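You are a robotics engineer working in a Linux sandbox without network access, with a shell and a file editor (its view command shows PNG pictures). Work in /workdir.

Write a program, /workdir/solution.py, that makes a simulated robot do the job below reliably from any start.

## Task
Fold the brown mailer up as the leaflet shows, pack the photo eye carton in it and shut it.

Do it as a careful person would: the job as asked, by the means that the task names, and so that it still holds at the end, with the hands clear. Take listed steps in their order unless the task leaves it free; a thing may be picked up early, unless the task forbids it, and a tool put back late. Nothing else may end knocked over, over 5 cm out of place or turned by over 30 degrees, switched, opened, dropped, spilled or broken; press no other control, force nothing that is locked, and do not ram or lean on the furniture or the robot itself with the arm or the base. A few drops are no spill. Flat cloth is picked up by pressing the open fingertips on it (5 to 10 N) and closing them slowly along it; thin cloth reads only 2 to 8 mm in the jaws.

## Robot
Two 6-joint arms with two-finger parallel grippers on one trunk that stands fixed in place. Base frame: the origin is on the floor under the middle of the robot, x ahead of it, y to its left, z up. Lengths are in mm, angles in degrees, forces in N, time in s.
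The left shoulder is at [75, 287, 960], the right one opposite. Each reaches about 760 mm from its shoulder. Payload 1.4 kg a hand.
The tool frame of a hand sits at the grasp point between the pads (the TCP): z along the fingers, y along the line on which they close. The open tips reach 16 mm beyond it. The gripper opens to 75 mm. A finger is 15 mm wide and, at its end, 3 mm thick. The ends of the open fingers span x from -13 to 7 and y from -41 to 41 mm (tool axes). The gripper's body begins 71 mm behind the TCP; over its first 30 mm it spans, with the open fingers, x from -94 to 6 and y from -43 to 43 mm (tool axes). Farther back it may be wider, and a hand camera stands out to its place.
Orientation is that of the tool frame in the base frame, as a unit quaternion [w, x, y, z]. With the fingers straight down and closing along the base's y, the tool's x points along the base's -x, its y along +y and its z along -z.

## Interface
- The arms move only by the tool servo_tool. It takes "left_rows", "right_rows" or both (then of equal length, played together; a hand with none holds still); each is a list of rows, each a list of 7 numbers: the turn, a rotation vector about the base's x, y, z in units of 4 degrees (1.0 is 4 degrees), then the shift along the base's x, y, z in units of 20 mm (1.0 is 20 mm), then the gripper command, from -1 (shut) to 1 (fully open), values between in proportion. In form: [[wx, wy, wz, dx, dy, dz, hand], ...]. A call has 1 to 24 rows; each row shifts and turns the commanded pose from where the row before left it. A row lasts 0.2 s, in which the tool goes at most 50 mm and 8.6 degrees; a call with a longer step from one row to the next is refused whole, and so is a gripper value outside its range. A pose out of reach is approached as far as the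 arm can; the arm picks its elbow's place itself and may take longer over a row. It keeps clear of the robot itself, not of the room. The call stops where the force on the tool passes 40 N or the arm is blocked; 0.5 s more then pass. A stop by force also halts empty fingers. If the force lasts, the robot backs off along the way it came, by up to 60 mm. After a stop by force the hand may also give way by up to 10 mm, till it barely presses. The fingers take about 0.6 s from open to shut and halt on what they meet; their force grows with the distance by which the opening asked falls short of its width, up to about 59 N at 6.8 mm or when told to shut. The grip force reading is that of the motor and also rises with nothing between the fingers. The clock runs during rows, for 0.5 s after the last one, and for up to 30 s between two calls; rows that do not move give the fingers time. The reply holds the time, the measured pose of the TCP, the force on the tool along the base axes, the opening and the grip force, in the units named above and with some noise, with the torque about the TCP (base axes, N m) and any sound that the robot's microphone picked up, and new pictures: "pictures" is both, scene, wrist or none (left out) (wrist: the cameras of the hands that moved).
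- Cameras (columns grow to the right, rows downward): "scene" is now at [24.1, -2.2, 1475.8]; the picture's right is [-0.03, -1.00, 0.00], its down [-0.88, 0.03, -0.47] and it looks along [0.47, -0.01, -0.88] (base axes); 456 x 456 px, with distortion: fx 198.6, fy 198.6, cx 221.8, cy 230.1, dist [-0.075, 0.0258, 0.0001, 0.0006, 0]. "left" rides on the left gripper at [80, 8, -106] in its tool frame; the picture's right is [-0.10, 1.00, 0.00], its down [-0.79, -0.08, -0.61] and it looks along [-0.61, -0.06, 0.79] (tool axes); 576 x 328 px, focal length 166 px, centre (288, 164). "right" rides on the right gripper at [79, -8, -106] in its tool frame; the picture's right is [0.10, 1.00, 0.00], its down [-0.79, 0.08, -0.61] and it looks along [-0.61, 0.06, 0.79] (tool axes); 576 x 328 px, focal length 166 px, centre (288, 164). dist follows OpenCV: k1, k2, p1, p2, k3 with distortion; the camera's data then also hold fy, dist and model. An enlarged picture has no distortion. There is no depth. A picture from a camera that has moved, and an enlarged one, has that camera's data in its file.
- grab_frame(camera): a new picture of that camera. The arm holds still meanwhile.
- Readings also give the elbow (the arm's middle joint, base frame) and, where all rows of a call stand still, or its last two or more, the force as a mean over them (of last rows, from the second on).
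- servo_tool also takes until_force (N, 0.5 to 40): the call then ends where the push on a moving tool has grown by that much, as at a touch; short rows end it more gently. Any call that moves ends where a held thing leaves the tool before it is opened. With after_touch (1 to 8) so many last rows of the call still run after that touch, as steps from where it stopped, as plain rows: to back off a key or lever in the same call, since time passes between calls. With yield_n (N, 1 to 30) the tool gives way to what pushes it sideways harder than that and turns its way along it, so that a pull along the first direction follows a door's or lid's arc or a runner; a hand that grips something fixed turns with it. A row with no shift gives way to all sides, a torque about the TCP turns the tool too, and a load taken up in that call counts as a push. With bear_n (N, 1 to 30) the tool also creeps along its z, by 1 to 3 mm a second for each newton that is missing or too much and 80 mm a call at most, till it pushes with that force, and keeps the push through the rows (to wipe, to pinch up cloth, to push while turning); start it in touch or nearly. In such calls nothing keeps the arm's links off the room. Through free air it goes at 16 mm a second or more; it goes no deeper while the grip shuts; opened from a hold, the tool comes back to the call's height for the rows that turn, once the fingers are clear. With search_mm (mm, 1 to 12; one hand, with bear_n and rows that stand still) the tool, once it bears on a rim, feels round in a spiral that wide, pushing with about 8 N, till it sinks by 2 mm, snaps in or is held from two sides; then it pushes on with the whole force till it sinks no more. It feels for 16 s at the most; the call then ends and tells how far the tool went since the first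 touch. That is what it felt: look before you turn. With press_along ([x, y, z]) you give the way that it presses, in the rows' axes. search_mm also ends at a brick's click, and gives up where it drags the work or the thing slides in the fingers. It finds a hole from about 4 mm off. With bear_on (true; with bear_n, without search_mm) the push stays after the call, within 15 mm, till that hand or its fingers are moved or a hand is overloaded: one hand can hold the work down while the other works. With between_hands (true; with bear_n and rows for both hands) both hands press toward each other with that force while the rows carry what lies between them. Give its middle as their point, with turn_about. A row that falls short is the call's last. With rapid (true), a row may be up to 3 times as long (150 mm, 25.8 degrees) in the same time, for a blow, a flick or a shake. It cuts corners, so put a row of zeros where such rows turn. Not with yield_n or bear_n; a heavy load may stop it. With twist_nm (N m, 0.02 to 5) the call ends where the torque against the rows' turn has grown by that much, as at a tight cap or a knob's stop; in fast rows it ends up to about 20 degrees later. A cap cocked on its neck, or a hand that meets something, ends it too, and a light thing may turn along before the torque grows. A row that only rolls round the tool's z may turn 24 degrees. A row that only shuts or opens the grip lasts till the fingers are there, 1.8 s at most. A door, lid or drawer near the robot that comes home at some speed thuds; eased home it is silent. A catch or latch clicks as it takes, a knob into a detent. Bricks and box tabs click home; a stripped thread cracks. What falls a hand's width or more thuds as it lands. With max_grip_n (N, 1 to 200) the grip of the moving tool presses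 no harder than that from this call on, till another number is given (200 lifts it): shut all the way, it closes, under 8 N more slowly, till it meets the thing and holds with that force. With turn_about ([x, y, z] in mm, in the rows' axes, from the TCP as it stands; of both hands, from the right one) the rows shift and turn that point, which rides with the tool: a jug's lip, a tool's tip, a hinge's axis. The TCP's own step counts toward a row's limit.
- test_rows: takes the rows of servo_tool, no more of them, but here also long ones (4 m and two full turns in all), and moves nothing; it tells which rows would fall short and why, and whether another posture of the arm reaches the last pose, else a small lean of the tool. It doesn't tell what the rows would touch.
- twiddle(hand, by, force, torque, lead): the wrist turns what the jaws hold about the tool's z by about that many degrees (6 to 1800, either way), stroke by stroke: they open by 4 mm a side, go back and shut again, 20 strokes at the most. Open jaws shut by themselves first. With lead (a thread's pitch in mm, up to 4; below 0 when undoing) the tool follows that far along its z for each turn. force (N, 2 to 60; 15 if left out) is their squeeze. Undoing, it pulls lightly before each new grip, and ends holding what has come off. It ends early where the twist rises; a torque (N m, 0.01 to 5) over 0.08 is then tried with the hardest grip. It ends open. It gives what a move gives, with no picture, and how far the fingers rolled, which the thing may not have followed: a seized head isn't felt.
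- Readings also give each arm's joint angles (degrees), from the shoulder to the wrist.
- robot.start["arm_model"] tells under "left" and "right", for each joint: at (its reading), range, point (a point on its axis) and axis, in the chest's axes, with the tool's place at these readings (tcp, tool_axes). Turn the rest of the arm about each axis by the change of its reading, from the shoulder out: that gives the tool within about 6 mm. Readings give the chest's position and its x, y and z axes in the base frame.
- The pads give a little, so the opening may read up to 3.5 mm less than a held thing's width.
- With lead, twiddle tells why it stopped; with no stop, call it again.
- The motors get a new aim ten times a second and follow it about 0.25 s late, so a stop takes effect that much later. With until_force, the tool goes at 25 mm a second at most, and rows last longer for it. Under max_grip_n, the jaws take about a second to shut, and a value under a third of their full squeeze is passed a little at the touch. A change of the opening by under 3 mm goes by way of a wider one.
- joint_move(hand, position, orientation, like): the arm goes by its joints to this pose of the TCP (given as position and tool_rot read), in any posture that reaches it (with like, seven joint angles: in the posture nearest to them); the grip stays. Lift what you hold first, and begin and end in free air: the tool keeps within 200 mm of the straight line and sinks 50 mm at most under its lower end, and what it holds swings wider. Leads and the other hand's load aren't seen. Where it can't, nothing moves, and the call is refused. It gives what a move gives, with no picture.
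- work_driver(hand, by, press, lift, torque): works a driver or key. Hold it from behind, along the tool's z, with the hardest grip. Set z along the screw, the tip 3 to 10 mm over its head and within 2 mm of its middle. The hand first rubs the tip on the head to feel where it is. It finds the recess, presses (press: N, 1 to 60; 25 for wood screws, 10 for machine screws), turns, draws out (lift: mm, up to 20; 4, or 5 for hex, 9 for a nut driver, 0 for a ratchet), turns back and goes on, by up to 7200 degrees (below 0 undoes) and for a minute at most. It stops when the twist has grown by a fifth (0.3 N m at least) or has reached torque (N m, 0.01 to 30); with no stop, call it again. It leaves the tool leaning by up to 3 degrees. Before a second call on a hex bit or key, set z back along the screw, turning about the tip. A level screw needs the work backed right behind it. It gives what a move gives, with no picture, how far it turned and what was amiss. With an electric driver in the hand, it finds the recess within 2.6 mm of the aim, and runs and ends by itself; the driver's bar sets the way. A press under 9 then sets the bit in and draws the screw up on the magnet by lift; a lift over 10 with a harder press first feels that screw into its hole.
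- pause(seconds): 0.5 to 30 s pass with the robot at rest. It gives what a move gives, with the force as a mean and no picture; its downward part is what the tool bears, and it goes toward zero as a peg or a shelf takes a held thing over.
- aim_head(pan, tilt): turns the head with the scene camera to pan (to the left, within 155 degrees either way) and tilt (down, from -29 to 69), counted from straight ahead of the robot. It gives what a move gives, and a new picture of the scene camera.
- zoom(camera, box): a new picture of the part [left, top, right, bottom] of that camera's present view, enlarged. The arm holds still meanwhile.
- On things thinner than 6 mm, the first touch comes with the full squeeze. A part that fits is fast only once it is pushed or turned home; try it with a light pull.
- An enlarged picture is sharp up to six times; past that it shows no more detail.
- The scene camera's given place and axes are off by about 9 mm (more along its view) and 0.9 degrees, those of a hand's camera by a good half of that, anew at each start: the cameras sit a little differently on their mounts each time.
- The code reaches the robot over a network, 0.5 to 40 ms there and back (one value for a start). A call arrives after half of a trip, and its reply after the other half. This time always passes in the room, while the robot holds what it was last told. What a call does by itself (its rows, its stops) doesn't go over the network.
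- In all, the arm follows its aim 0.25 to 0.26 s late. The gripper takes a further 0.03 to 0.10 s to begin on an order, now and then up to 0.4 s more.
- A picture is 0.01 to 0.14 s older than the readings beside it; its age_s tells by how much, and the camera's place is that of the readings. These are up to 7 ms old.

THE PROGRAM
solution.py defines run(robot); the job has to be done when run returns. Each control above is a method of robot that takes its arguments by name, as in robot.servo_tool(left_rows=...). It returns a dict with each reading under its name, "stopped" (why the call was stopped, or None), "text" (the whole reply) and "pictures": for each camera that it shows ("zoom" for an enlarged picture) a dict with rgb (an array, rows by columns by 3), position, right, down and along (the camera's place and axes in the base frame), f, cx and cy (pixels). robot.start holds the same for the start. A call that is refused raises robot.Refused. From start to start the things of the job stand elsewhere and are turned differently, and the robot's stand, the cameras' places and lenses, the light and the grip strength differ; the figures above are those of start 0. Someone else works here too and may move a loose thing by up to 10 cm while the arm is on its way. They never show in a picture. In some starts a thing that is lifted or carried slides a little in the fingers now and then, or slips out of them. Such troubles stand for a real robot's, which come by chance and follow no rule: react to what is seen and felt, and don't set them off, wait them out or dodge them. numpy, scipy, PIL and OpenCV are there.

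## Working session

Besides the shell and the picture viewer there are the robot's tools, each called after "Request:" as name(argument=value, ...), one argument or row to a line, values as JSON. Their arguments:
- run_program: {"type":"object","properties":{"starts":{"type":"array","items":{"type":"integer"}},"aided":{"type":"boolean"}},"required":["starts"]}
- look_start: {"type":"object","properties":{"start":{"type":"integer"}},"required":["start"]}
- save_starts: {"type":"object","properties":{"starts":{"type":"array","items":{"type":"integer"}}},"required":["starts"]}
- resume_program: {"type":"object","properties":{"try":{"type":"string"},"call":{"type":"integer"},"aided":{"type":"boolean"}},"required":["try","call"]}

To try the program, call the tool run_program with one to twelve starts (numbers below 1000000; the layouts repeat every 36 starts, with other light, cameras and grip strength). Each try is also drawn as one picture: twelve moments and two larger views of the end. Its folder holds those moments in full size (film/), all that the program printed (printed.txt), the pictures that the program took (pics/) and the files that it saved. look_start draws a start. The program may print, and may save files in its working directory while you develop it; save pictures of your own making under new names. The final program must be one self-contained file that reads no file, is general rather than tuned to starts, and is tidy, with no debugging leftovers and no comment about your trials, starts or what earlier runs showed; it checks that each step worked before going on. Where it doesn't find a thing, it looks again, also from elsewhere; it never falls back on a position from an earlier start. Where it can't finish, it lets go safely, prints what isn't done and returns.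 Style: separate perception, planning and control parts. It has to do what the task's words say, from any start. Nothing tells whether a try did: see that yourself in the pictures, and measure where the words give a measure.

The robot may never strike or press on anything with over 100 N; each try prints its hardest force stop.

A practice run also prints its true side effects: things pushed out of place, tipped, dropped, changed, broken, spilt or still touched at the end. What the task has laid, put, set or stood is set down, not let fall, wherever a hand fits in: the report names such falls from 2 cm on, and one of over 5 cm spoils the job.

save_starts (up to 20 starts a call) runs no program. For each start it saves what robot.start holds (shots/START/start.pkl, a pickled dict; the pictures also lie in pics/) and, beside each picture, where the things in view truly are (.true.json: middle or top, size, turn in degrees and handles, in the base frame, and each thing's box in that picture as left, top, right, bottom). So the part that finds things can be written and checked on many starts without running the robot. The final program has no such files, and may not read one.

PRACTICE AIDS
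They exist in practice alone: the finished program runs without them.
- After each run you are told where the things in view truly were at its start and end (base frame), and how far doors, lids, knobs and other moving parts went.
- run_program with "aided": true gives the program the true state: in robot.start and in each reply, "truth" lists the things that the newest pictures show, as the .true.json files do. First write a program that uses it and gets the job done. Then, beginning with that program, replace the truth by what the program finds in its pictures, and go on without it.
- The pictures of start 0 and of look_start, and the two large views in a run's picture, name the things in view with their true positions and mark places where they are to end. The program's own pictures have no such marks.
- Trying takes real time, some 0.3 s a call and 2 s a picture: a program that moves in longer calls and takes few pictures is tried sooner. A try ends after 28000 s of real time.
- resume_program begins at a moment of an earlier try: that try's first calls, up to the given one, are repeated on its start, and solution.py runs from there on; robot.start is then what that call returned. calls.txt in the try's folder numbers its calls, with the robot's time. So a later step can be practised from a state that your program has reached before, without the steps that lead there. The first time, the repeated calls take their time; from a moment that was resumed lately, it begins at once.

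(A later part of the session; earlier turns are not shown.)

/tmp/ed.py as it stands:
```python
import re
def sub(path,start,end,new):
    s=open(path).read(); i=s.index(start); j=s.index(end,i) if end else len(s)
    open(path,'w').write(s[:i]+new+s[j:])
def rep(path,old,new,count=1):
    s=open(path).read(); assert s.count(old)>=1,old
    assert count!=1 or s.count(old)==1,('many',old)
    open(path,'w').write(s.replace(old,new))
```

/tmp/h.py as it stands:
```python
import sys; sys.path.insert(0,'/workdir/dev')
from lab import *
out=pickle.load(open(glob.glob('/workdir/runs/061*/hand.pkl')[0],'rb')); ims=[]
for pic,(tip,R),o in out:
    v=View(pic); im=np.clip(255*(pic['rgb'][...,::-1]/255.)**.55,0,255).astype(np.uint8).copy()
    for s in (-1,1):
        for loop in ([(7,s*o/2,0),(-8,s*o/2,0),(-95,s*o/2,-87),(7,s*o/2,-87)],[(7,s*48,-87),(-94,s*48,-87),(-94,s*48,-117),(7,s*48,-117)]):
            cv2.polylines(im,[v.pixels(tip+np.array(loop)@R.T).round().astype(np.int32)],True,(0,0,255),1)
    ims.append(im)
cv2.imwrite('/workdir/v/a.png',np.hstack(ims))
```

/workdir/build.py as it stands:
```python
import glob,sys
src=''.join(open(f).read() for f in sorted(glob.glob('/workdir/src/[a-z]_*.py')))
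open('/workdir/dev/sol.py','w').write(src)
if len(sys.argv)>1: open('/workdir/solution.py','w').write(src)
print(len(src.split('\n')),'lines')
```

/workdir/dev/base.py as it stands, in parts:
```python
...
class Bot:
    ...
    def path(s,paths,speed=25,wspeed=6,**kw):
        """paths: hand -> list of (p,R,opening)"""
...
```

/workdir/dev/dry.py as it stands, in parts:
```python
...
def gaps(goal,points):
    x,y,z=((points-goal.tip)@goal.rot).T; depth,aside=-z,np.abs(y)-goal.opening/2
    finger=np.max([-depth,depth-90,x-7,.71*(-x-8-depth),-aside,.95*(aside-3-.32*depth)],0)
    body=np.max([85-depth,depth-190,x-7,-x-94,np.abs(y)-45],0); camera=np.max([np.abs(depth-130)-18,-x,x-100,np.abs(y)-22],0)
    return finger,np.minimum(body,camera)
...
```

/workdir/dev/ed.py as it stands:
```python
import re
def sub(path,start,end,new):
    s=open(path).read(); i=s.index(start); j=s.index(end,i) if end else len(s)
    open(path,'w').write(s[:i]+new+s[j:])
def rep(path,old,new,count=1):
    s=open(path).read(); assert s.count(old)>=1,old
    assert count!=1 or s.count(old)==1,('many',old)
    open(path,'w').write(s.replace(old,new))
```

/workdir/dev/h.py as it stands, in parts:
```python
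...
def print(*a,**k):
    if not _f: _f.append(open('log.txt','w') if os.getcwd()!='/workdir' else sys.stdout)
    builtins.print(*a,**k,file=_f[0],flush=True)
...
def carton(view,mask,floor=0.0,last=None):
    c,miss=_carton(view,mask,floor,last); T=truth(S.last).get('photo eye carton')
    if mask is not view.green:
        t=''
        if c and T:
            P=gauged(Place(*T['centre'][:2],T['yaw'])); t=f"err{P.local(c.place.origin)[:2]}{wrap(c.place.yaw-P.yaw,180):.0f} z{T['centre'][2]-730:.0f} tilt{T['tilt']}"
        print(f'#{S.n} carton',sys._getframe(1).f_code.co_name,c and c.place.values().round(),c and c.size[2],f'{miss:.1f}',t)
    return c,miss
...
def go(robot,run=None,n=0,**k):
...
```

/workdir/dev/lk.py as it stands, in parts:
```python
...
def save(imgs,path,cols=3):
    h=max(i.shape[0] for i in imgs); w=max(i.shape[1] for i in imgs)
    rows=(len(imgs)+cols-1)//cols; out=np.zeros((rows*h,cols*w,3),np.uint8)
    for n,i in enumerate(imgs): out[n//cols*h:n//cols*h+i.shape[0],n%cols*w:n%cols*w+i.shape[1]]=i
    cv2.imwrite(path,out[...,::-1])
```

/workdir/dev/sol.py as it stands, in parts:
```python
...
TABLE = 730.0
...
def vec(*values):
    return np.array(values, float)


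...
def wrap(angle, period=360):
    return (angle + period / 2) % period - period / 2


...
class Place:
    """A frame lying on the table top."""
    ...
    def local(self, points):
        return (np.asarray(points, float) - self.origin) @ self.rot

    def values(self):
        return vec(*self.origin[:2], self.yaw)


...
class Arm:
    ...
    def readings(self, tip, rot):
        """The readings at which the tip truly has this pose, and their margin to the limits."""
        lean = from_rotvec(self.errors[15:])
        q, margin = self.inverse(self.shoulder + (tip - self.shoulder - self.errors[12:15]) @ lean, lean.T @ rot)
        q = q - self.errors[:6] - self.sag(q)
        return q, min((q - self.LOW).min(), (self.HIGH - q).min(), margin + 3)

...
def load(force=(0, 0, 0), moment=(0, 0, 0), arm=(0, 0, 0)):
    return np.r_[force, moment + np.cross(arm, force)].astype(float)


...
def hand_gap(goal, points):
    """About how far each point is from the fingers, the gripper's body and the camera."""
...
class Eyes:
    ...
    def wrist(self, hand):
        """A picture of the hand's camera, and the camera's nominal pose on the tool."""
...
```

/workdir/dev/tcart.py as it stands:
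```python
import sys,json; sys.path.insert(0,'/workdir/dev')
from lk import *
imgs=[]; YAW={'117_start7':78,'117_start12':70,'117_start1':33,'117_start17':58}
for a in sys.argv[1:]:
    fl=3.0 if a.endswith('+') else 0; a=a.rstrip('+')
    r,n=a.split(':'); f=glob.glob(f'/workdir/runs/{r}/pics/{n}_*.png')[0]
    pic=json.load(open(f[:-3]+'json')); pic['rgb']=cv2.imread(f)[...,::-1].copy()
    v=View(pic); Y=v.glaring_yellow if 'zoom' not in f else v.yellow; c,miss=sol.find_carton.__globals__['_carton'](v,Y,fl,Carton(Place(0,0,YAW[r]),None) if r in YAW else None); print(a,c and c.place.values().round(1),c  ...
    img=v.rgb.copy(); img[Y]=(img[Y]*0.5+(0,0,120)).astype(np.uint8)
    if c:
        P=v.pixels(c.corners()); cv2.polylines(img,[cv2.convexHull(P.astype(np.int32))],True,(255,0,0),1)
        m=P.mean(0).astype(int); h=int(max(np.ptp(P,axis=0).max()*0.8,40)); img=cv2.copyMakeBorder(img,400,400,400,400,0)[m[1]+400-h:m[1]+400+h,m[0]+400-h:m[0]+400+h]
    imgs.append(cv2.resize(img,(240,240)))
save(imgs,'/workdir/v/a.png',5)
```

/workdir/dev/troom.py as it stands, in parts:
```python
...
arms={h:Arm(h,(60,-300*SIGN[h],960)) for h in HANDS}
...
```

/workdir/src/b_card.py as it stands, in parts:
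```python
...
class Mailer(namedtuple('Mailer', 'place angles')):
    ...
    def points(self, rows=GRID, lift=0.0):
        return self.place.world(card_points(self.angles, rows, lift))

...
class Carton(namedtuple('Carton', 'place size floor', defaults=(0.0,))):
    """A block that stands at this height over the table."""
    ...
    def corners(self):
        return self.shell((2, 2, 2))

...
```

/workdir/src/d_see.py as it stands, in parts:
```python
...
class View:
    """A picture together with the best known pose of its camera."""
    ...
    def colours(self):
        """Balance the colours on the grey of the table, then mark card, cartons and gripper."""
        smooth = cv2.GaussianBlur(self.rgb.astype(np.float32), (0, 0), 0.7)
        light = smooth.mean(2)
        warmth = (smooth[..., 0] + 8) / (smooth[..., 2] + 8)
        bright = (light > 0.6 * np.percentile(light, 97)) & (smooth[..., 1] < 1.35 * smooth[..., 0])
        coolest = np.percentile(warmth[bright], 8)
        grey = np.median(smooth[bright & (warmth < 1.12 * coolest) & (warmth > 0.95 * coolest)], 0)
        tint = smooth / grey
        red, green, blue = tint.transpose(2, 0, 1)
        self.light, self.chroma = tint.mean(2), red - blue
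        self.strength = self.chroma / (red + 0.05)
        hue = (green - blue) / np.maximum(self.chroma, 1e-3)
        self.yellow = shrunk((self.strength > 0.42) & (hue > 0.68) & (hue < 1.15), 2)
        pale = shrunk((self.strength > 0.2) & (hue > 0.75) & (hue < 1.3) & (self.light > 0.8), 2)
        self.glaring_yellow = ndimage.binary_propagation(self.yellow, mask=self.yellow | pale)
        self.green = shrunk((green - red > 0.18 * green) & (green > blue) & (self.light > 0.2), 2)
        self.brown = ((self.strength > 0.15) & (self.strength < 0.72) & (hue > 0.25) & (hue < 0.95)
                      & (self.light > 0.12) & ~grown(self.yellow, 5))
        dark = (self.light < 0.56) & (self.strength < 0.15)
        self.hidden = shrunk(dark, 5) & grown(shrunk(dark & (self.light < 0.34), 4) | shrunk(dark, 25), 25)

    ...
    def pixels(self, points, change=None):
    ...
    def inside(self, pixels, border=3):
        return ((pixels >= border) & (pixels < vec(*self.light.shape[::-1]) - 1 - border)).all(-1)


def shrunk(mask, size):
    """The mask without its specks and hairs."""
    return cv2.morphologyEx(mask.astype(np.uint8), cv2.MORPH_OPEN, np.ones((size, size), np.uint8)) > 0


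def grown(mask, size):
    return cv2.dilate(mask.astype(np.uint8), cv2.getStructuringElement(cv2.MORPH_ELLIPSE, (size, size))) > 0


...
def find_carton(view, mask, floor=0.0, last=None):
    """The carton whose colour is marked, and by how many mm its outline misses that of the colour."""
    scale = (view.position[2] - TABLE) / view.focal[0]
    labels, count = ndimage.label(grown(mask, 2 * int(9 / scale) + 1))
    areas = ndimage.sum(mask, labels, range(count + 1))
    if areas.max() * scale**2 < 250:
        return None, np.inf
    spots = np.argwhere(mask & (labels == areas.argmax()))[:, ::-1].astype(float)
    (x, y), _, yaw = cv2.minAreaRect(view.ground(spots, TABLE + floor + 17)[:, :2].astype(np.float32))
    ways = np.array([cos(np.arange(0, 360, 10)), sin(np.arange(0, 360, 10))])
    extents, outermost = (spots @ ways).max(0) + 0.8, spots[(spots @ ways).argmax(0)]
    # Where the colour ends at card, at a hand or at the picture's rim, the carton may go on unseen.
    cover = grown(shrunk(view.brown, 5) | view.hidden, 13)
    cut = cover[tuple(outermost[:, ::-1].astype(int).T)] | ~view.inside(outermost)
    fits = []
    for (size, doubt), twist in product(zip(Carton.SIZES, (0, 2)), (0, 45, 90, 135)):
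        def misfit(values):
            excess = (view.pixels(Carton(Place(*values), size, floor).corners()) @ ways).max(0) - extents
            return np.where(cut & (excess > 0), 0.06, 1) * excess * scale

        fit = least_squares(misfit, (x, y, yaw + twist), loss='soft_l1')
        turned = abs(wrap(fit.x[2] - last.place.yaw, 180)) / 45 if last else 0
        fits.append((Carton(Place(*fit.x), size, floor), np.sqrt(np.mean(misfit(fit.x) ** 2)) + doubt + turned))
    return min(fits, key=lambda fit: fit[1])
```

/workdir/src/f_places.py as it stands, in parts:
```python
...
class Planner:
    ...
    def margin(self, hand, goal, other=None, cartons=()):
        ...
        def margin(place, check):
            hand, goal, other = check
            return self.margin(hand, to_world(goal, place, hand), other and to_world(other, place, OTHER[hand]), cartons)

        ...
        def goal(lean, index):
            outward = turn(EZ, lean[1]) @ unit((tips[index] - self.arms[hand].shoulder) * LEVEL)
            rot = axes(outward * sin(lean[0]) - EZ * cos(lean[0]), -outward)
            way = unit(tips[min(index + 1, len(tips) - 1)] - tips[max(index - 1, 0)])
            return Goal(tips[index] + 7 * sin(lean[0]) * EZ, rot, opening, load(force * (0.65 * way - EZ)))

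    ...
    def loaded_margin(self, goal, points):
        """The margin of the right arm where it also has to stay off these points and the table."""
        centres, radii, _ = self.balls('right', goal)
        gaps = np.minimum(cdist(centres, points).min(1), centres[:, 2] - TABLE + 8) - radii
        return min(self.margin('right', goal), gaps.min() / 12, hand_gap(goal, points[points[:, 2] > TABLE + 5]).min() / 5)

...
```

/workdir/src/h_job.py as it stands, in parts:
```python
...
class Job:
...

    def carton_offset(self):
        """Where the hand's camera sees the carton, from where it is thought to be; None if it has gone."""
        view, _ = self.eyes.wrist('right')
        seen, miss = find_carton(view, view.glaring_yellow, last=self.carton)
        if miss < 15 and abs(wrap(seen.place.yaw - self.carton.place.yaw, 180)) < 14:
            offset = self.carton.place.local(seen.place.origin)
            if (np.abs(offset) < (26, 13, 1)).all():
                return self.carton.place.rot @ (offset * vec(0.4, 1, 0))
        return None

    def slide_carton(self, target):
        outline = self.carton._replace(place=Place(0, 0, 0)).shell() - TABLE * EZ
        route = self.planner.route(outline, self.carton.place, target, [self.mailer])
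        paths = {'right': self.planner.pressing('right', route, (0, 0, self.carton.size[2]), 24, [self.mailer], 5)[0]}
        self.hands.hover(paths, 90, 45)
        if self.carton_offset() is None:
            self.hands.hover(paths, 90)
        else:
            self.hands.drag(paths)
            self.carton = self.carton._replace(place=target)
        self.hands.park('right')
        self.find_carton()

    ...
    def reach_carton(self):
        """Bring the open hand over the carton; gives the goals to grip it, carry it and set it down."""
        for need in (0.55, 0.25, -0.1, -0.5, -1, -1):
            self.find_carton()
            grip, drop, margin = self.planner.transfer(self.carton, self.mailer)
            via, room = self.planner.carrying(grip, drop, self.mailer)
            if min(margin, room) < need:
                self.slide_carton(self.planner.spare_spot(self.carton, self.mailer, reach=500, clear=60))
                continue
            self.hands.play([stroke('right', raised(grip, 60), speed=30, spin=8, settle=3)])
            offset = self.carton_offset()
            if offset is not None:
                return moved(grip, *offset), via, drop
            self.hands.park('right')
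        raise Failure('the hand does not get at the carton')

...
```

View /workdir/v/a.png

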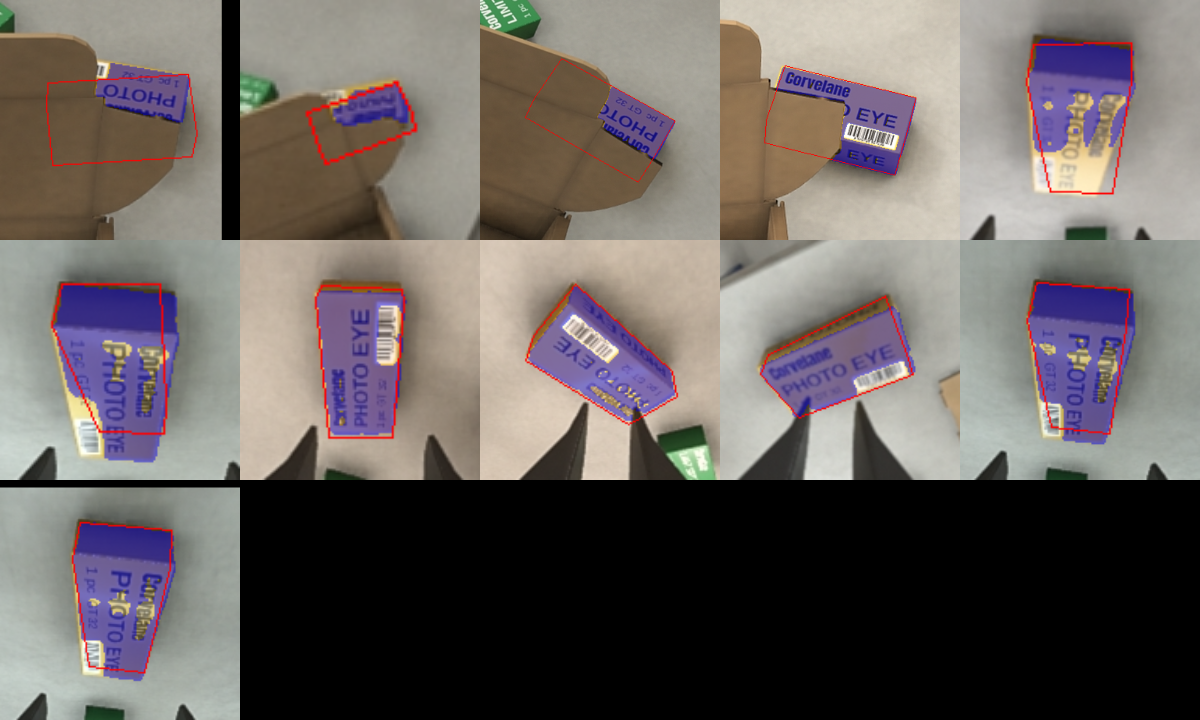

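```bash
cd /workdir; python3 - <<'E'
import sys,json; sys.path.insert(0,'/workdir/dev')
from lk import *
for f,pts in (('117_start1/pics/358_right',[(290,120),(282,128),(300,100),(295,50),(330,120),(250,120)]),('117_start17/pics/385_right',[(255,110),(262,135),(270,70),(220,110),(470,170),(500,150),(520,260)])):
    f='/workdir/runs/'+f; pic=json.load(open(f+'.json')); pic['rgb']=cv2.imread(f+'.png')[...,::-1].copy(); v=View(pic)
    s=cv2.GaussianBlur(v.rgb.astype(np.float32),(0,0),0.7)
    for x,y in pts: print(f[-14:],(x,y),v.rgb[y,x],f'light{v.light[y,x]:.2f} str{v.strength[y,x]:.2f} rawhue{(s[y,x,1]-s[y,x,2])/(s[y,x,0]-s[y,x,2]+1e-3):.2f}',v.yellow[y,x],v.glaring_yellow[y,x])
E
```

```text
pics/358_right (290, 120) [224 211 178] light1.24 str0.16 rawhue0.73 False False
pics/358_right (282, 128) [252 237 201] light1.38 str0.15 rawhue0.71 False False
pics/358_right (300, 100) [223 187 106] light1.03 str0.47 rawhue0.69 True True
pics/358_right (295, 50) [96 72 19] light0.37 str0.73 rawhue0.69 True True
pics/358_right (330, 120) [174 170 163] light1.01 str0.01 rawhue0.63 False False
pics/358_right (250, 120) [191 189 183] light1.12 str-0.01 rawhue0.69 False False
pics/385_right (255, 110) [232 211 131] light1.10 str0.42 rawhue0.80 True True
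pics/385_right (262, 135) [154 160 152] light1.05 str0.04 rawhue1.65 False False
pics/385_right (270, 70) [110  87  22] light0.43 str0.75 rawhue0.74 True True
pics/385_right (220, 110) [183 192 186] light1.10 str-0.01 rawhue-2.38 False False
pics/385_right (470, 170) [116  99  70] light0.56 str0.37 rawhue0.63 False False
pics/385_right (500, 150) [82 67 46] light0.38 str0.40 rawhue0.59 False False
pics/385_right (520, 260) [128 109  77] light0.64 str0.36 rawhue0.62 False False
```

```bash
cd /workdir; cat > /tmp/e.py <<'E'
import sys; sys.path.insert(0,'/workdir/dev')
from ed import *
p='src/d_see.py'
rep(p,"pale = shrunk((self.strength > 0.2) & (hue > 0.75) & (hue < 1.3) & (self.light > 0.8), 2)","pale = shrunk((self.strength > 0.1) & (hue > 0.62) & (self.light > 0.85), 2)")
sub(p,"    fits = []\n    for (size, doubt)",None,'''    starts = [vec(x, y, yaw + twist) for twist in (0, 45, 90, 135)] + ([last.place.values()] if last else [])
    fits = []
    for (size, doubt), start in product(zip(Carton.SIZES, (0, 2)), starts):
        def misfit(values):
            excess = ((view.pixels(Carton(Place(*values), size, floor).corners()) @ ways).max(0) - extents) * scale
            return np.r_[np.where(cut & (excess > 0), np.tanh(excess / 10), excess), 0.03 * (values - start)]

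        fit = least_squares(misfit, start, loss='soft_l1')
        turned = abs(wrap(fit.x[2] - last.place.yaw, 180)) / 60 if last else 0
        fits.append((Carton(Place(*fit.x), size, floor), np.sqrt(np.mean(misfit(fit.x) ** 2)) + doubt + turned))
    return min(fits, key=lambda fit: fit[1])
''')
p='src/f_places.py'
rep(p,'''        return min(self.margin('right', goal), gaps.min() / 12, hand_gap(goal, points[points[:, 2] > TABLE + 5]).min() / 5)''',
'''        elbow = self.arms['right'].readings(goal.tip, goal.rot)[0][2]
        return min(self.margin('right', goal), gaps.min() / 12, (elbow - 38) / 12,
                   hand_gap(goal, points[points[:, 2] > TABLE + 5]).min() / 5)''')
rep('src/h_job.py',"for need in (0.55, 0.25, -0.1, -0.5, -1, -1):","for need in (0.25, 0.1, -0.2, -0.6, -1, -1):")
rep('dev/tcart.py',"Carton(Place(0,0,YAW[r]),None)","Carton(Place(*YAW[r]),None)")
rep('dev/tcart.py',"{'117_start7':78,'117_start12':70,'117_start1':33,'117_start17':58}","{'117_start7':(563,-65,78),'117_start12':(543,-141,70),'117_start1':(647,-162,33),'117_start17':(648,-138,58)}")
rep('dev/troom.py',"<0.55","<0.25")
E
python3 /tmp/e.py; python3 build.py; python3 dev/tcart.py 117_start7:380 117_start7:390 117_start7:387 117_start12:381 117_start1:358 117_start17:385 117_start12:386 117_start12:062 117_start16:062 117_start17:393; python3 dev/troom.py 1 4 6 17 2>&1 | cut -c1-200
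```

```text
2301 lines
117_start7:380 [538.1 -78.6 164.1] (95, 48, 26) 3.4
117_start7:390 [548.5 -62.   92.2] (95, 48, 26) 2.4
117_start7:387 [562.  -65.8  75.7] (95, 48, 26) 0.8
117_start12:381 [ 546.4 -142.3   68.6] (95, 48, 26) 0.6
117_start1:358 [ 657.7 -147.7   36. ] (95, 48, 26) 1.2
117_start17:385 [ 678.2 -120.8   71.5] (95, 48, 26) 7.6
117_start12:386 [ 532.7 -116.2   71.5] (95, 48, 26) 1.1
117_start12:062 [ 529.8 -118.1   72.3] (95, 48, 26) 0.6
117_start16:062 [ 532.  -139.3  136.4] (95, 48, 26) 2.3
117_start17:393 [ 660.1 -132.9  243.1] (95, 48, 26) 3.9
1 d241 look[6, 6] c[ 647. -161.   32.] m0.76 pack 0.35 1.50 17s
4 d242 look[6, 6] c[ 656. -115.   37.] m0.82 pack 0.23 1.45 ->[536. -75.  17.] press1.6 0.80 1.50 17s
6 d259 look[6, 6] c[645. -66.  63.] m0.34/0.34 pack 0.28 1.36 26s
17 d254 look[6, 6] c[ 649. -138.   58.] m0.62/0.62 pack 0.20 1.41 ->[549. -58.  15.] press2.0 0.68 1.50 27s
```

View /workdir/v/a.png

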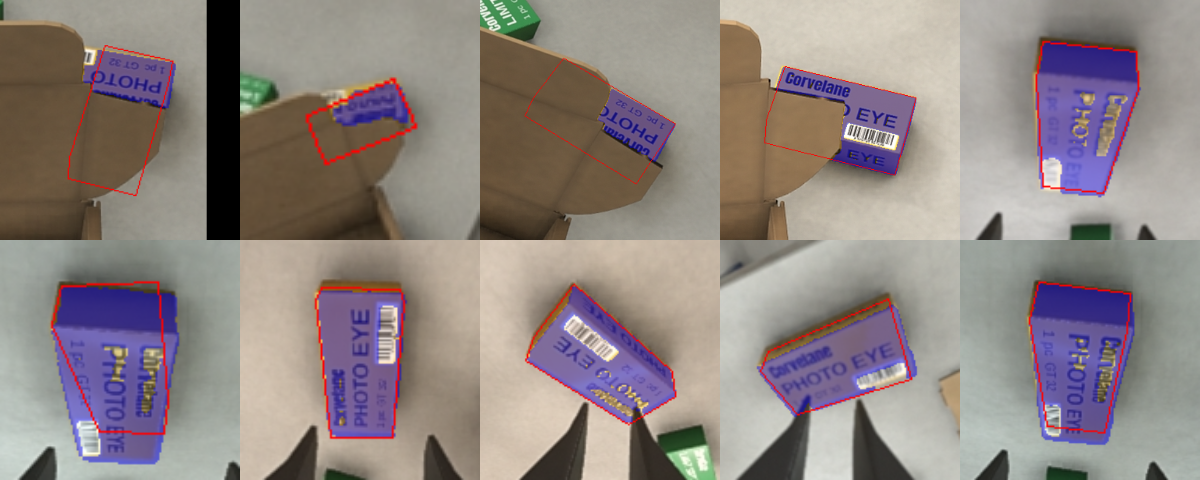

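```bash
cd /workdir; cat > /tmp/e.py <<'E'
import sys; sys.path.insert(0,'/workdir/dev')
from ed import *
p='src/d_see.py'
sub(p,"    extents, outermost =","    starts = [",'''    extents = (spots @ ways).max(0) + 0.8
    # Where the colour ends at card, at a hand or at the picture's rim, the carton may go on unseen.
    cover = grown(shrunk(view.brown, 5) | view.hidden, 13)
    cuts = spots[cover[tuple(spots[:, ::-1].astype(int).T)] | ~view.inside(spots)]
    cut = (cuts @ ways).max(0, initial=-np.inf) > extents - 6 / scale
''')
E
python3 /tmp/e.py; python3 build.py; python3 dev/tcart.py 117_start7:380 117_start7:381 117_start7:390 117_start7:387 117_start12:381 117_start12:393 117_start1:358 117_start12:386 117_start12:062 117_start16:062 117_start7:006 117_start12:006; grep -h "carton_is_packed" runs/117_start{0,3,8,10,14,17}/log.txt | grep -v None;  ls runs/117_start0/pics | tail -45 | grep png | tr '\n' ' '
```

```text
2302 lines
117_start7:380 [553.3 -68.2  88.7] (95, 48, 26) 1.8
117_start7:381 [552.1 -68.6  91.1] (95, 48, 26) 1.8
117_start7:390 [551.4 -61.8  84.3] (95, 48, 26) 1.4
117_start7:387 [561.7 -65.8  76.4] (95, 48, 26) 0.8
117_start12:381 [ 546.4 -142.3   68.6] (95, 48, 26) 0.6
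117_start12:393 [ 545.8 -140.9   68.7] (95, 48, 26) 0.7
117_start1:358 [ 657.7 -147.7   36. ] (95, 48, 26) 1.2
117_start12:386 [ 531.8 -117.7   71.2] (95, 48, 26) 0.7
117_start12:062 [ 529.8 -118.1   72.4] (95, 48, 26) 0.6
117_start16:062 [ 531.6 -140.4  134.2] (95, 48, 26) 2.1
117_start7:006 [563.  -65.1  78.1] (95, 48, 26) 0.5
117_start12:006 [ 542.9 -141.1   70.4] (95, 48, 26) 0.6
#342 carton carton_is_packed [379.  29.  90.] 48 1.6 err[-0.5  2. ]1 z16 tilt0
#276 carton carton_is_packed [ 625. -170.  166.] 26 19.9 err[ 30.7 -18.8]77 z13 tilt0
#312 carton carton_is_packed [373.   2.  90.] 48 1.3 err[-0.7  2.5]-1 z16 tilt0
#312 carton carton_is_packed [ 600. -156.  181.] 48 6.2 err[  2.8 -15.7]-8 z13 tilt0
#340 carton carton_is_packed [391.   1.  87.] 48 1.0 err[ 0.9 -0.8]1 z16 tilt0
#341 carton carton_is_packed [380.  -7.  90.] 48 1.5 err[-0. -2.]0 z16 tilt0
#452 carton carton_is_packed [379.  42.  91.] 48 1.0 err[0.4 2. ]0 z16 tilt0
#390 carton carton_is_packed [402.  87.  86.] 26 1.8 err[ 0.6 -1.9]-1 z16 tilt0
357_zoom.png 358_zoom.png 359_zoom.png 363_right.png 370_zoom.png 383_zoom.png 384_zoom.png 385_zoom.png 394_zoom.png 395_zoom.png 417_zoom.png 421_zoom.png 422_zoom.png 423_zoom.png 432_zoom.png 433_zoom.png 452_zoom.png 456_zoom.png 464_zoom.png 465_zoom.png 484_zoom.png 500_zoom.png 563_zoom.png 
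```

```bash
cd /workdir; cat > /tmp/e.py <<'E'
import sys; sys.path.insert(0,'/workdir/dev')
from ed import *
p='src/d_see.py'
sub(p,"    starts = [",None,'''
    def misfit(values, size):
        excess = ((view.pixels(Carton(Place(*values), size, floor).corners()) @ ways).max(0) - extents) * scale
        return np.where(cut & (excess > 0), np.tanh(excess / 10), excess)

    guesses = [(last.place.values(), last.size, -1.2)] if last else []
    for (size, doubt), twist in product(zip(Carton.SIZES, (0, 2)), (0, 45, 90, 135)):
        values = least_squares(misfit, (x, y, yaw + twist), loss='soft_l1', args=[size]).x
        guesses.append((values, size, doubt + (abs(wrap(values[2] - last.place.yaw, 180)) / 60 if last else 0)))
    return min(((Carton(Place(*values), size, floor), np.sqrt(np.mean(misfit(values, size) ** 2)) + doubt)
                for values, size, doubt in guesses), key=lambda fit: fit[1])
''')
sub('src/h_job.py','    def carton_offset(','    def slide_carton(','''    def carton_offset(self):
        """Where the hand's camera sees the carton, from where it is thought to be; None if it is elsewhere."""
        view, _ = self.eyes.wrist('right')
        seen, miss = find_carton(view, view.glaring_yellow, last=self.carton)
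        if miss < 15 and abs(wrap(seen.place.yaw - self.carton.place.yaw, 180)) < 14:
            offset = self.carton.place.local(seen.place.origin)
            if (np.abs(offset) < (26, 13, 1)).all():
                return self.carton.place.rot @ (offset * vec(0.4, 1, 0))
        if miss < 5:
            self.carton = seen
        return None

''')
rep('dev/tcart.py',"Carton(Place(*YAW[r]),None)","Carton(Place(*YAW[r]),(95,48,26))")
E
python3 /tmp/e.py; python3 build.py; python3 dev/tcart.py 117_start7:380 117_start7:381 117_start7:390 117_start7:387 117_start12:381 117_start12:393 117_start1:358 117_start0:383+ 117_start0:384+
grep -hE "mv\[ *-?([3-9][0-9]|[0-9]{3})\.|mv\[ *-?[0-9]+\. +-?([3-9][0-9]|[0-9]{3})\." runs/11[0-7]_start*/log.txt | head; grep -il -E "moved|someone|slid" runs/11*_start*/printed.txt | head -3; ls runs/117_start0
```

```text
2304 lines
117_start7:380 [553.3 -68.2  88.7] (95, 48, 26) 1.8
117_start7:381 [553.1 -68.2 268.7] (95, 48, 26) 1.8
117_start7:390 [551.4 -61.9  84.4] (95, 48, 26) 1.4
117_start7:387 [563. -65.  78.] (95, 48, 26) -0.2
117_start12:381 [ 543. -141.   70.] (95, 48, 26) 0.4
117_start12:393 [ 543. -141.   70.] (95, 48, 26) -0.0
117_start1:358 [ 657.7 -147.7   36. ] (95, 48, 26) 1.3
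117_start0:383 [382.   33.6 265.8] (95, 48, 26) 0.8
117_start0:384 [381.8  33.4  85. ] (95, 48, 26) 0.8
#487 look shut_lid 0.16 0.73 err[-1.4  0.7]0.4 mv[ -0. -58.]0 B91/? lid22/? flap92/?
#462 look attempt 0.58 0.60 err[  2.3 109. ]0.5 mv[  -3. -109.]-0 
#463 look lean_on 0.57 err[  2.6 109.1]0.5 mv[  -3. -109.]-0 
#471 look lean_on 0.61 err[  2.9 109. ]0.3 mv[  -3. -109.]-0 B92/84 lid36/-3 flap92/45
#534 look shut_lid -0.80 0.01 0.88 err[-1.5  2.1]0.0 mv[ -6. -39.]-16 B92/? lid5/? flap89/62 Rw76/69
calls.txt
film
film.png
log.txt
looks.pkl
pics
printed.txt
solution.py
state0.pkl
state132.pkl
state149.pkl
state174.pkl
state200.pkl
state238.pkl
state272.pkl
state308.pkl
state342.pkl
state407.pkl
state438.pkl
state453.pkl
state50.pkl
state59.pkl
state6.pkl
```

```bash
cd /workdir; python3 - <<'E'
import sys,json; sys.path.insert(0,'/workdir/dev')
from lk import *
f='/workdir/runs/117_start7/pics/380_zoom'; pic=json.load(open(f+'.json')); pic['rgb']=cv2.imread(f+'.png')[...,::-1].copy(); v=View(pic)
img=v.rgb.copy(); cover=grown(shrunk(v.brown,5)|v.hidden,13); img[cover]=img[cover]//2; img[v.yellow]=(0,0,255)
c=Carton(Place(563,-65,78),(95,48,26)); P=v.pixels(c.corners()); cv2.polylines(img,[cv2.convexHull(P.astype(np.int32))],True,(255,0,0),1)
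save([img],'/workdir/v/a.png',1)
E
```

```text
(no output)
```

View /workdir/v/a.png

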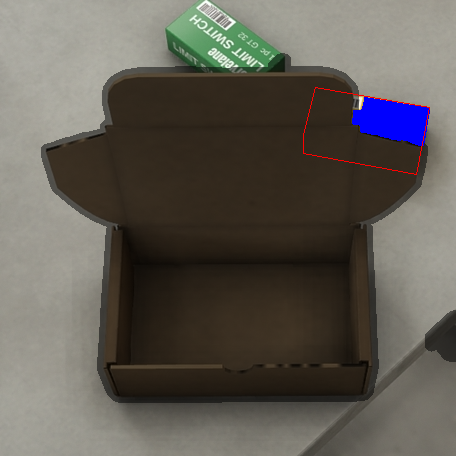

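```bash
cd /workdir; sed -i 's/cover = grown(shrunk(view.brown, 5) | view.hidden, 13)/cover = grown(shrunk(view.brown, 5) | view.hidden, 2 * int(12 \/ scale) + 1)/' src/d_see.py; python3 build.py; python3 dev/tcart.py 117_start7:380 117_start7:381 117_start7:390 117_start7:387 117_start12:381 117_start12:393 117_start1:358 117_start0:383+ 117_start0:384+ 117_start7:006 117_start12:386 117_start16:062
cat > solution.py <<'E'
import sys; sys.path.insert(0,'/workdir/dev')
from h import *
def run(robot): go(robot,tries=3)
E
cat sum.sh
```

```text
2304 lines
117_start7:380 [563. -65.  78.] (95, 48, 26) -0.4
117_start7:381 [563. -65.  78.] (95, 48, 26) -0.4
117_start7:390 [548.1 -63.   89.2] (95, 48, 26) 1.6
117_start7:387 [563. -65.  78.] (95, 48, 26) -0.2
117_start12:381 [ 543. -141.   70.] (95, 48, 26) 0.4
117_start12:393 [ 543. -141.   70.] (95, 48, 26) -0.0
117_start1:358 [ 657.7 -147.7   35.9] (95, 48, 26) 1.3
117_start0:383 [382.   33.6 265.8] (95, 48, 26) 0.8
117_start0:384 [381.8  33.4  85. ] (95, 48, 26) 0.8
117_start7:006 [563. -65.  78.] (95, 48, 26) -0.8
117_start12:386 [ 531.8 -117.7  251.2] (95, 48, 26) 0.8
117_start16:062 [ 531.6 -140.4  134.2] (95, 48, 26) 2.2
#!/bin/bash
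# sum.sh RUN [context]: troubles of a batch
for d in $(ls -dv /workdir/runs/$1_start*); do echo "--- $(basename $d)"; grep -B${2:-1} -E "Trouble|GAVE UP|Traceback|Error| ! [^h]" $d/log.txt | grep -v "^--" | cut -c1-${W:-150}; grep -E "^DONE" $d/log.txt | cut -c1-4 | tr '\n' ' '; tail -2 $d/log.txt | tr '\n' ' '| cut -c1-170; echo; done
```

Request:
run_program(
  starts=[38,41,42,45,47,49,40,43,48,51,52,37],
  aided=true,
)

```text
start 38: the program ran to its end; ended at 840 s after 473 calls; force stops 0; side effects: none; picture: runs/130_start38/film.png
truly, at the start (base frame, mm): brown mailer middle [330.0, 95.0, 731.0], turned -31.0 degrees; photo eye carton middle [527.0, -189.0, 743.0], turned -68.0 degrees; brown mailer inside top [332.0, 98.0, 733.0], turned -31.0 degrees; brown mailer left back ear middle [274.0, 224.0, 731.0], turned to 0.0 degrees (shut 90.0, open 0.0); brown mailer left outer wall middle [227.0, 157.0, 731.0], turned to -0.0 degrees (shut 90.0, open 0.0); brown mailer back wall middle [373.0, 166.0, 731.0], turned to -0.0 degrees (shut 90.0, open 0.0); brown mailer left wall top middle [202.0, 173.0, 731.0], turned to 0.0 degrees (shut 90.0, open 0.0); brown mailer left inner wall middle [177.0, 188.0, 731.0], turned to 0.0 degrees (shut 90.0, open 0.0); brown mailer left front ear middle [189.0, 85.0, 731.0], turned to -0.0 degrees (shut 90.0, open 0.0); brown mailer front wall middle [287.0, 24.0, 731.0], turned to 0.0 degrees (shut 90.0, open 0.0); brown mailer left lid wing middle [330.0, 289.0, 731.0], turned to 0.0 degrees (shut 90.0, open 0.0); brown mailer lid middle [415.0, 235.0, 731.0], turned to -0.0 degrees (shut 90.0, open 0.0); brown mailer right back ear middle [470.0, 105.0, 731.0], turned to 0.0 degrees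 (shut 90.0, open 0.0); brown mailer right outer wall middle [432.0, 32.0, 731.0], turned to -0.0 degrees (shut 90.0, open 0.0); brown mailer right lid wing middle [502.0, 184.0, 731.0], turned to 0.0 degrees (shut 90.0, open 0.0); brown mailer right front ear middle [385.0, -35.0, 731.0], turned to -0.0 degrees (shut 90.0, open 0.0)
truly, at the end (base frame, mm): brown mailer middle [392.0, 50.0, 731.0], turned -90.0 degrees; brown mailer inside top [396.0, 50.0, 733.0], turned -90.0 degrees; brown mailer left front ear middle [358.0, 140.0, 759.0], turned to 89.4 degrees (shut 90.0, open 0.0); brown mailer left wall top middle [392.0, 140.0, 785.0], turned to 90.0 degrees (shut 90.0, open 0.0); brown mailer left outer wall middle [392.0, 144.0, 758.0], turned to 89.5 degrees (shut 90.0, open 0.0); brown mailer left inner wall middle [392.0, 137.0, 758.0], turned to 90.1 degrees (shut 90.0, open 0.0); brown mailer left lid wing middle [392.0, 133.0, 763.0], turned to 87.9 degrees (shut 90.0, open 0.0); brown mailer left back ear middle [424.0, 140.0, 756.0], turned to 89.5 degrees (shut 90.0, open 0.0)
truly, parts that move: brown mailer left back ear turns from 90 (shut) to 0 (open) degrees: 0 at the start, -24.3 to 151.3 on the way, 89.5 at the end; brown mailer left outer wall turns from 90 (shut) to 0 (open) degrees: -0 at the start, -0 to 90.5 on the way, 89.5 at the end; brown mailer back wall turns from 90 (shut) to 0 (open) degrees: -0 at the start, -0.1 to 148.2 on the way, 91.4 at the end; brown mailer left wall top turns from 90 (shut) to 0 (open) degrees: 0 at the start, 0 to 98.4 on the way, 90 at the end; brown mailer left inner wall turns from 90 (shut) to 0 (open) degrees: 0 at the start, 0 to 111.3 on the way, 90.1 at the end; brown mailer left front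 ear turns from 90 (shut) to 0 (open) degrees: -0 at the start, -18.8 to 152.9 on the way, 89.4 at the end; brown mailer front wall turns from 90 (shut) to 0 (open) degrees: 0 at the start, -0.6 to 143.9 on the way, 84.5 at the end; brown mailer left lid wing turns from 90 (shut) to 0 (open) degrees: 0 at the start, 0 to 157 on the way, 87.9 at the end

start 41: the program ran to its end; ended at 470 s after 250 calls; force stops 0; side effects: none; picture: runs/130_start41/film.png
truly, at the start (base frame, mm): brown mailer middle [404.0, 133.0, 731.0], turned -58.0 degrees; photo eye carton middle [579.0, -113.0, 743.0], turned -149.0 degrees; brown mailer inside top [408.0, 135.0, 733.0], turned -58.0 degrees; brown mailer left wall top middle [326.0, 261.0, 731.0], turned to 0.0 degrees (shut 90.0, open 0.0); brown mailer left outer wall middle [342.0, 235.0, 731.0], turned to -0.0 degrees (shut 90.0, open 0.0); brown mailer left inner wall middle [311.0, 286.0, 731.0], turned to 0.0 degrees (shut 90.0, open 0.0); brown mailer left front ear middle [275.0, 188.0, 731.0], turned to -0.0 degrees (shut 90.0, open 0.0); brown mailer left back ear middle [414.0, 273.0, 731.0], turned to 0.0 degrees (shut 90.0, open 0.0); brown mailer front wall middle [334.0, 90.0, 731.0], turned to 0.0 degrees (shut 90.0, open 0.0); brown mailer back wall middle [475.0, 176.0, 731.0], turned to -0.0 degrees (shut 90.0, open 0.0); brown mailer left lid wing middle [493.0, 306.0, 731.0], turned to 0.0 degrees (shut 90.0, open 0.0); brown mailer lid middle [545.0, 219.0, 731.0], turned to -0.0 degrees (shut 90.0, open 0.0); brown mailer right outer wall middle [467.0, 31.0, 731.0], turned to -0.0 degrees (shut 90.0, open 0.0); brown mailer right front ear middle [395.0, -8.0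, 731.0], turned to -0.0 degrees (shut 90.0, open 0.0); brown mailer right back ear middle [534.0, 78.0, 731.0], turned to 0.0 degrees (shut 90.0, open 0.0); brown mailer right wall top middle [483.0, 5.0, 731.0], turned to 0.0 degrees (shut 90.0, open 0.0)
truly, at the end (base frame, mm): brown mailer middle [369.0, -19.0, 731.0], turned -59.0 degrees; photo eye carton middle [603.0, -176.0, 743.0], turned -156.0 degrees; brown mailer inside top [373.0, -17.0, 733.0], turned -59.0 degrees; brown mailer right front ear middle [375.0, -150.0, 756.0], turned to -5.6 degrees (shut 90.0, open 0.0); leaflet middle [592.0, 483.0, 863.0], turned -42.0 degrees; brown mailer left inner wall middle [278.0, 132.0, 750.0], turned to 0.4 degrees (shut 90.0, open 0.0); brown mailer right inner wall middle [462.0, -173.0, 732.0], turned to -0.0 degrees (shut 90.0, open 0.0); brown mailer left lid wing middle [392.0, 113.0, 836.0], turned to 0.6 degrees (shut 90.0, open 0.0); brown mailer right wall top middle [447.0, -147.0, 732.0], turned to 0.2 degrees (shut 90.0, open 0.0); brown mailer left wall top middle [292.0, 108.0, 743.0], turned to 1.0 degrees (shut 90.0, open 0.0); brown mailer right outer wall middle [431.0, -122.0, 732.0], turned to 0.0 degrees (shut 90.0, open 0.0)
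truly, parts that move: brown mailer left wall top turns from 90 (shut) to 0 (open) degrees: 0 at the start, 0 to 1.4 on the way, 1 at the end; brown mailer left outer wall turns from 90 (shut) to 0 (open) degrees: -0 at the start, -0 to 19.9 on the way, 11.7 at the end; brown mailer left inner wall turns from 90 (shut) to 0 (open) degrees: 0 at the start, 0 to 0.5 on the way, 0.4 at the end; brown mailer left front ear turns from 90 (shut) to 0 (open) degrees: -0 at the start, -21.7 to 156.4 on the way, 79.4 at the end; brown mailer left back ear turns from 90 (shut) to 0 (open) degrees: 0 at the start, -27.3 to 147.6 on the way, 74 at the end; brown mailer front wall turns from 90 (shut) to 0 (open) degrees: 0 at the start, -2.7 to 144.8 on the way, 82 at the end; brown mailer back wall turns from 90 (shut) to 0 (open) degrees: -0 at the start, -0 to 149.4 on the way, 73.4 at the end; brown mailer left lid wing turns from 90 (shut) to 0 (open) degrees: 0 at the start, 0 to 0.7 on the way, 0.6 at the end

start 42: the program ran to its end; ended at 928 s after 526 calls; force stops 0; side effects: none; picture: runs/130_start42/film.png
truly, at the start (base frame, mm): brown mailer middle [499.0, 119.0, 731.0], turned 18.0 degrees; photo eye carton middle [634.0, -73.0, 743.0], turned -117.0 degrees; brown mailer inside top [498.0, 122.0, 733.0], turned 18.0 degrees; brown mailer left lid wing middle [352.0, 245.0, 731.0], turned to 0.0 degrees (shut 90.0, open 0.0); brown mailer left back ear middle [365.0, 161.0, 731.0], turned to 0.0 degrees (shut 90.0, open 0.0); brown mailer left inner wall middle [329.0, 63.0, 731.0], turned to 0.0 degrees (shut 90.0, open 0.0); brown mailer left wall top middle [357.0, 72.0, 731.0], turned to 0.0 degrees (shut 90.0, open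 0.0); brown mailer left outer wall middle [385.0, 81.0, 731.0], turned to -0.0 degrees (shut 90.0, open 0.0); brown mailer lid middle [448.0, 275.0, 731.0], turned to -0.0 degrees (shut 90.0, open 0.0); brown mailer back wall middle [474.0, 198.0, 731.0], turned to -0.0 degrees (shut 90.0, open 0.0); brown mailer tuck flap middle [424.0, 349.0, 731.0], turned to -0.0 degrees (shut 90.0, open 0.0); brown mailer left front ear middle [416.0, 5.0, 731.0], turned to -0.0 degrees (shut 90.0, open 0.0); brown mailer front wall middle [525.0, 40.0, 731.0], turned to 0.0 degrees (shut 90.0, open 0.0); brown mailer right lid wing middle [544.0, 307.0, 731.0], turned to 0.0 degrees (shut 90.0, open 0.0); brown mailer right back ear middle [583.0, 232.0, 731.0], turned to 0.0 degrees (shut 90.0, open 0.0); brown mailer right outer wall middle [613.0, 156.0, 731.0], turned to -0.0 degrees (shut 90.0, open 0.0)
truly, at the end (base frame, mm): brown mailer middle [404.0, 110.0, 731.0], turned -99.0 degrees; brown mailer inside top [408.0, 109.0, 733.0], turned -99.0 degrees; brown mailer left front ear middle [386.0, 204.0, 758.0], turned to 89.5 degrees (shut 90.0, open 0.0); brown mailer left wall top middle [418.0, 199.0, 784.0], turned to 93.0 degrees (shut 90.0, open 0.0); brown mailer left outer wall middle [419.0, 202.0, 758.0], turned to 89.5 degrees (shut 90.0, open 0.0); brown mailer left inner wall middle [418.0, 195.0, 758.0], turned to 86.2 degrees (shut 90.0, open 0.0); brown mailer left lid wing middle [417.0, 191.0, 763.0], turned to 88.8 degrees (shut 90.0, open 0.0); brown mailer left back ear middle [449.0, 194.0, 756.0], turned to 89.5 degrees (shut 90.0, open 0.0); brown mailer front wall middle [347.0, 119.0, 758.0], turned to 87.7 degrees (shut 90.0, open 0.0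); brown mailer tuck flap middle [351.0, 118.0, 757.0], turned to 88.5 degrees (shut 90.0, open 0.0); brown mailer lid middle [404.0, 110.0, 782.0], turned to 90.9 degrees (shut 90.0, open 0.0)
truly, parts that move: brown mailer left lid wing turns from 90 (shut) to 0 (open) degrees: 0 at the start, -0.5 to 142.8 on the way, 88.8 at the end; brown mailer left back ear turns from 90 (shut) to 0 (open) degrees: 0 at the start, -27.3 to 153.7 on the way, 89.5 at the end; brown mailer left inner wall turns from 90 (shut) to 0 (open) degrees: 0 at the start, 0 to 110.2 on the way, 86.2 at the end; brown mailer left wall top turns from 90 (shut) to 0 (open) degrees: 0 at the start, 0 to 99 on the way, 93 at the end; brown mailer left outer wall turns from 90 (shut) to 0 (open) degrees: -0 at the start, -0 to 90.5 on the way, 89.5 at the end; brown mailer lid turns from 90 (shut) to 0 (open) degrees: -0 at the start, -42.8 to 91 on the way, 90.9 at the end; brown mailer back wall turns from 90 (shut) to 0 (open) degrees: -0 at the start, -0.2 to 149.2 on the way, 91.4 at the end; brown mailer tuck flap turns from 90 (shut) to 0 (open) degrees: -0 at the start, -0.3 to 116.8 on the way, 88.5 at the end

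start 45: the program ran to its end; ended at 829 s after 452 calls; force stops 0; side effects: none; picture: runs/130_start45/film.png
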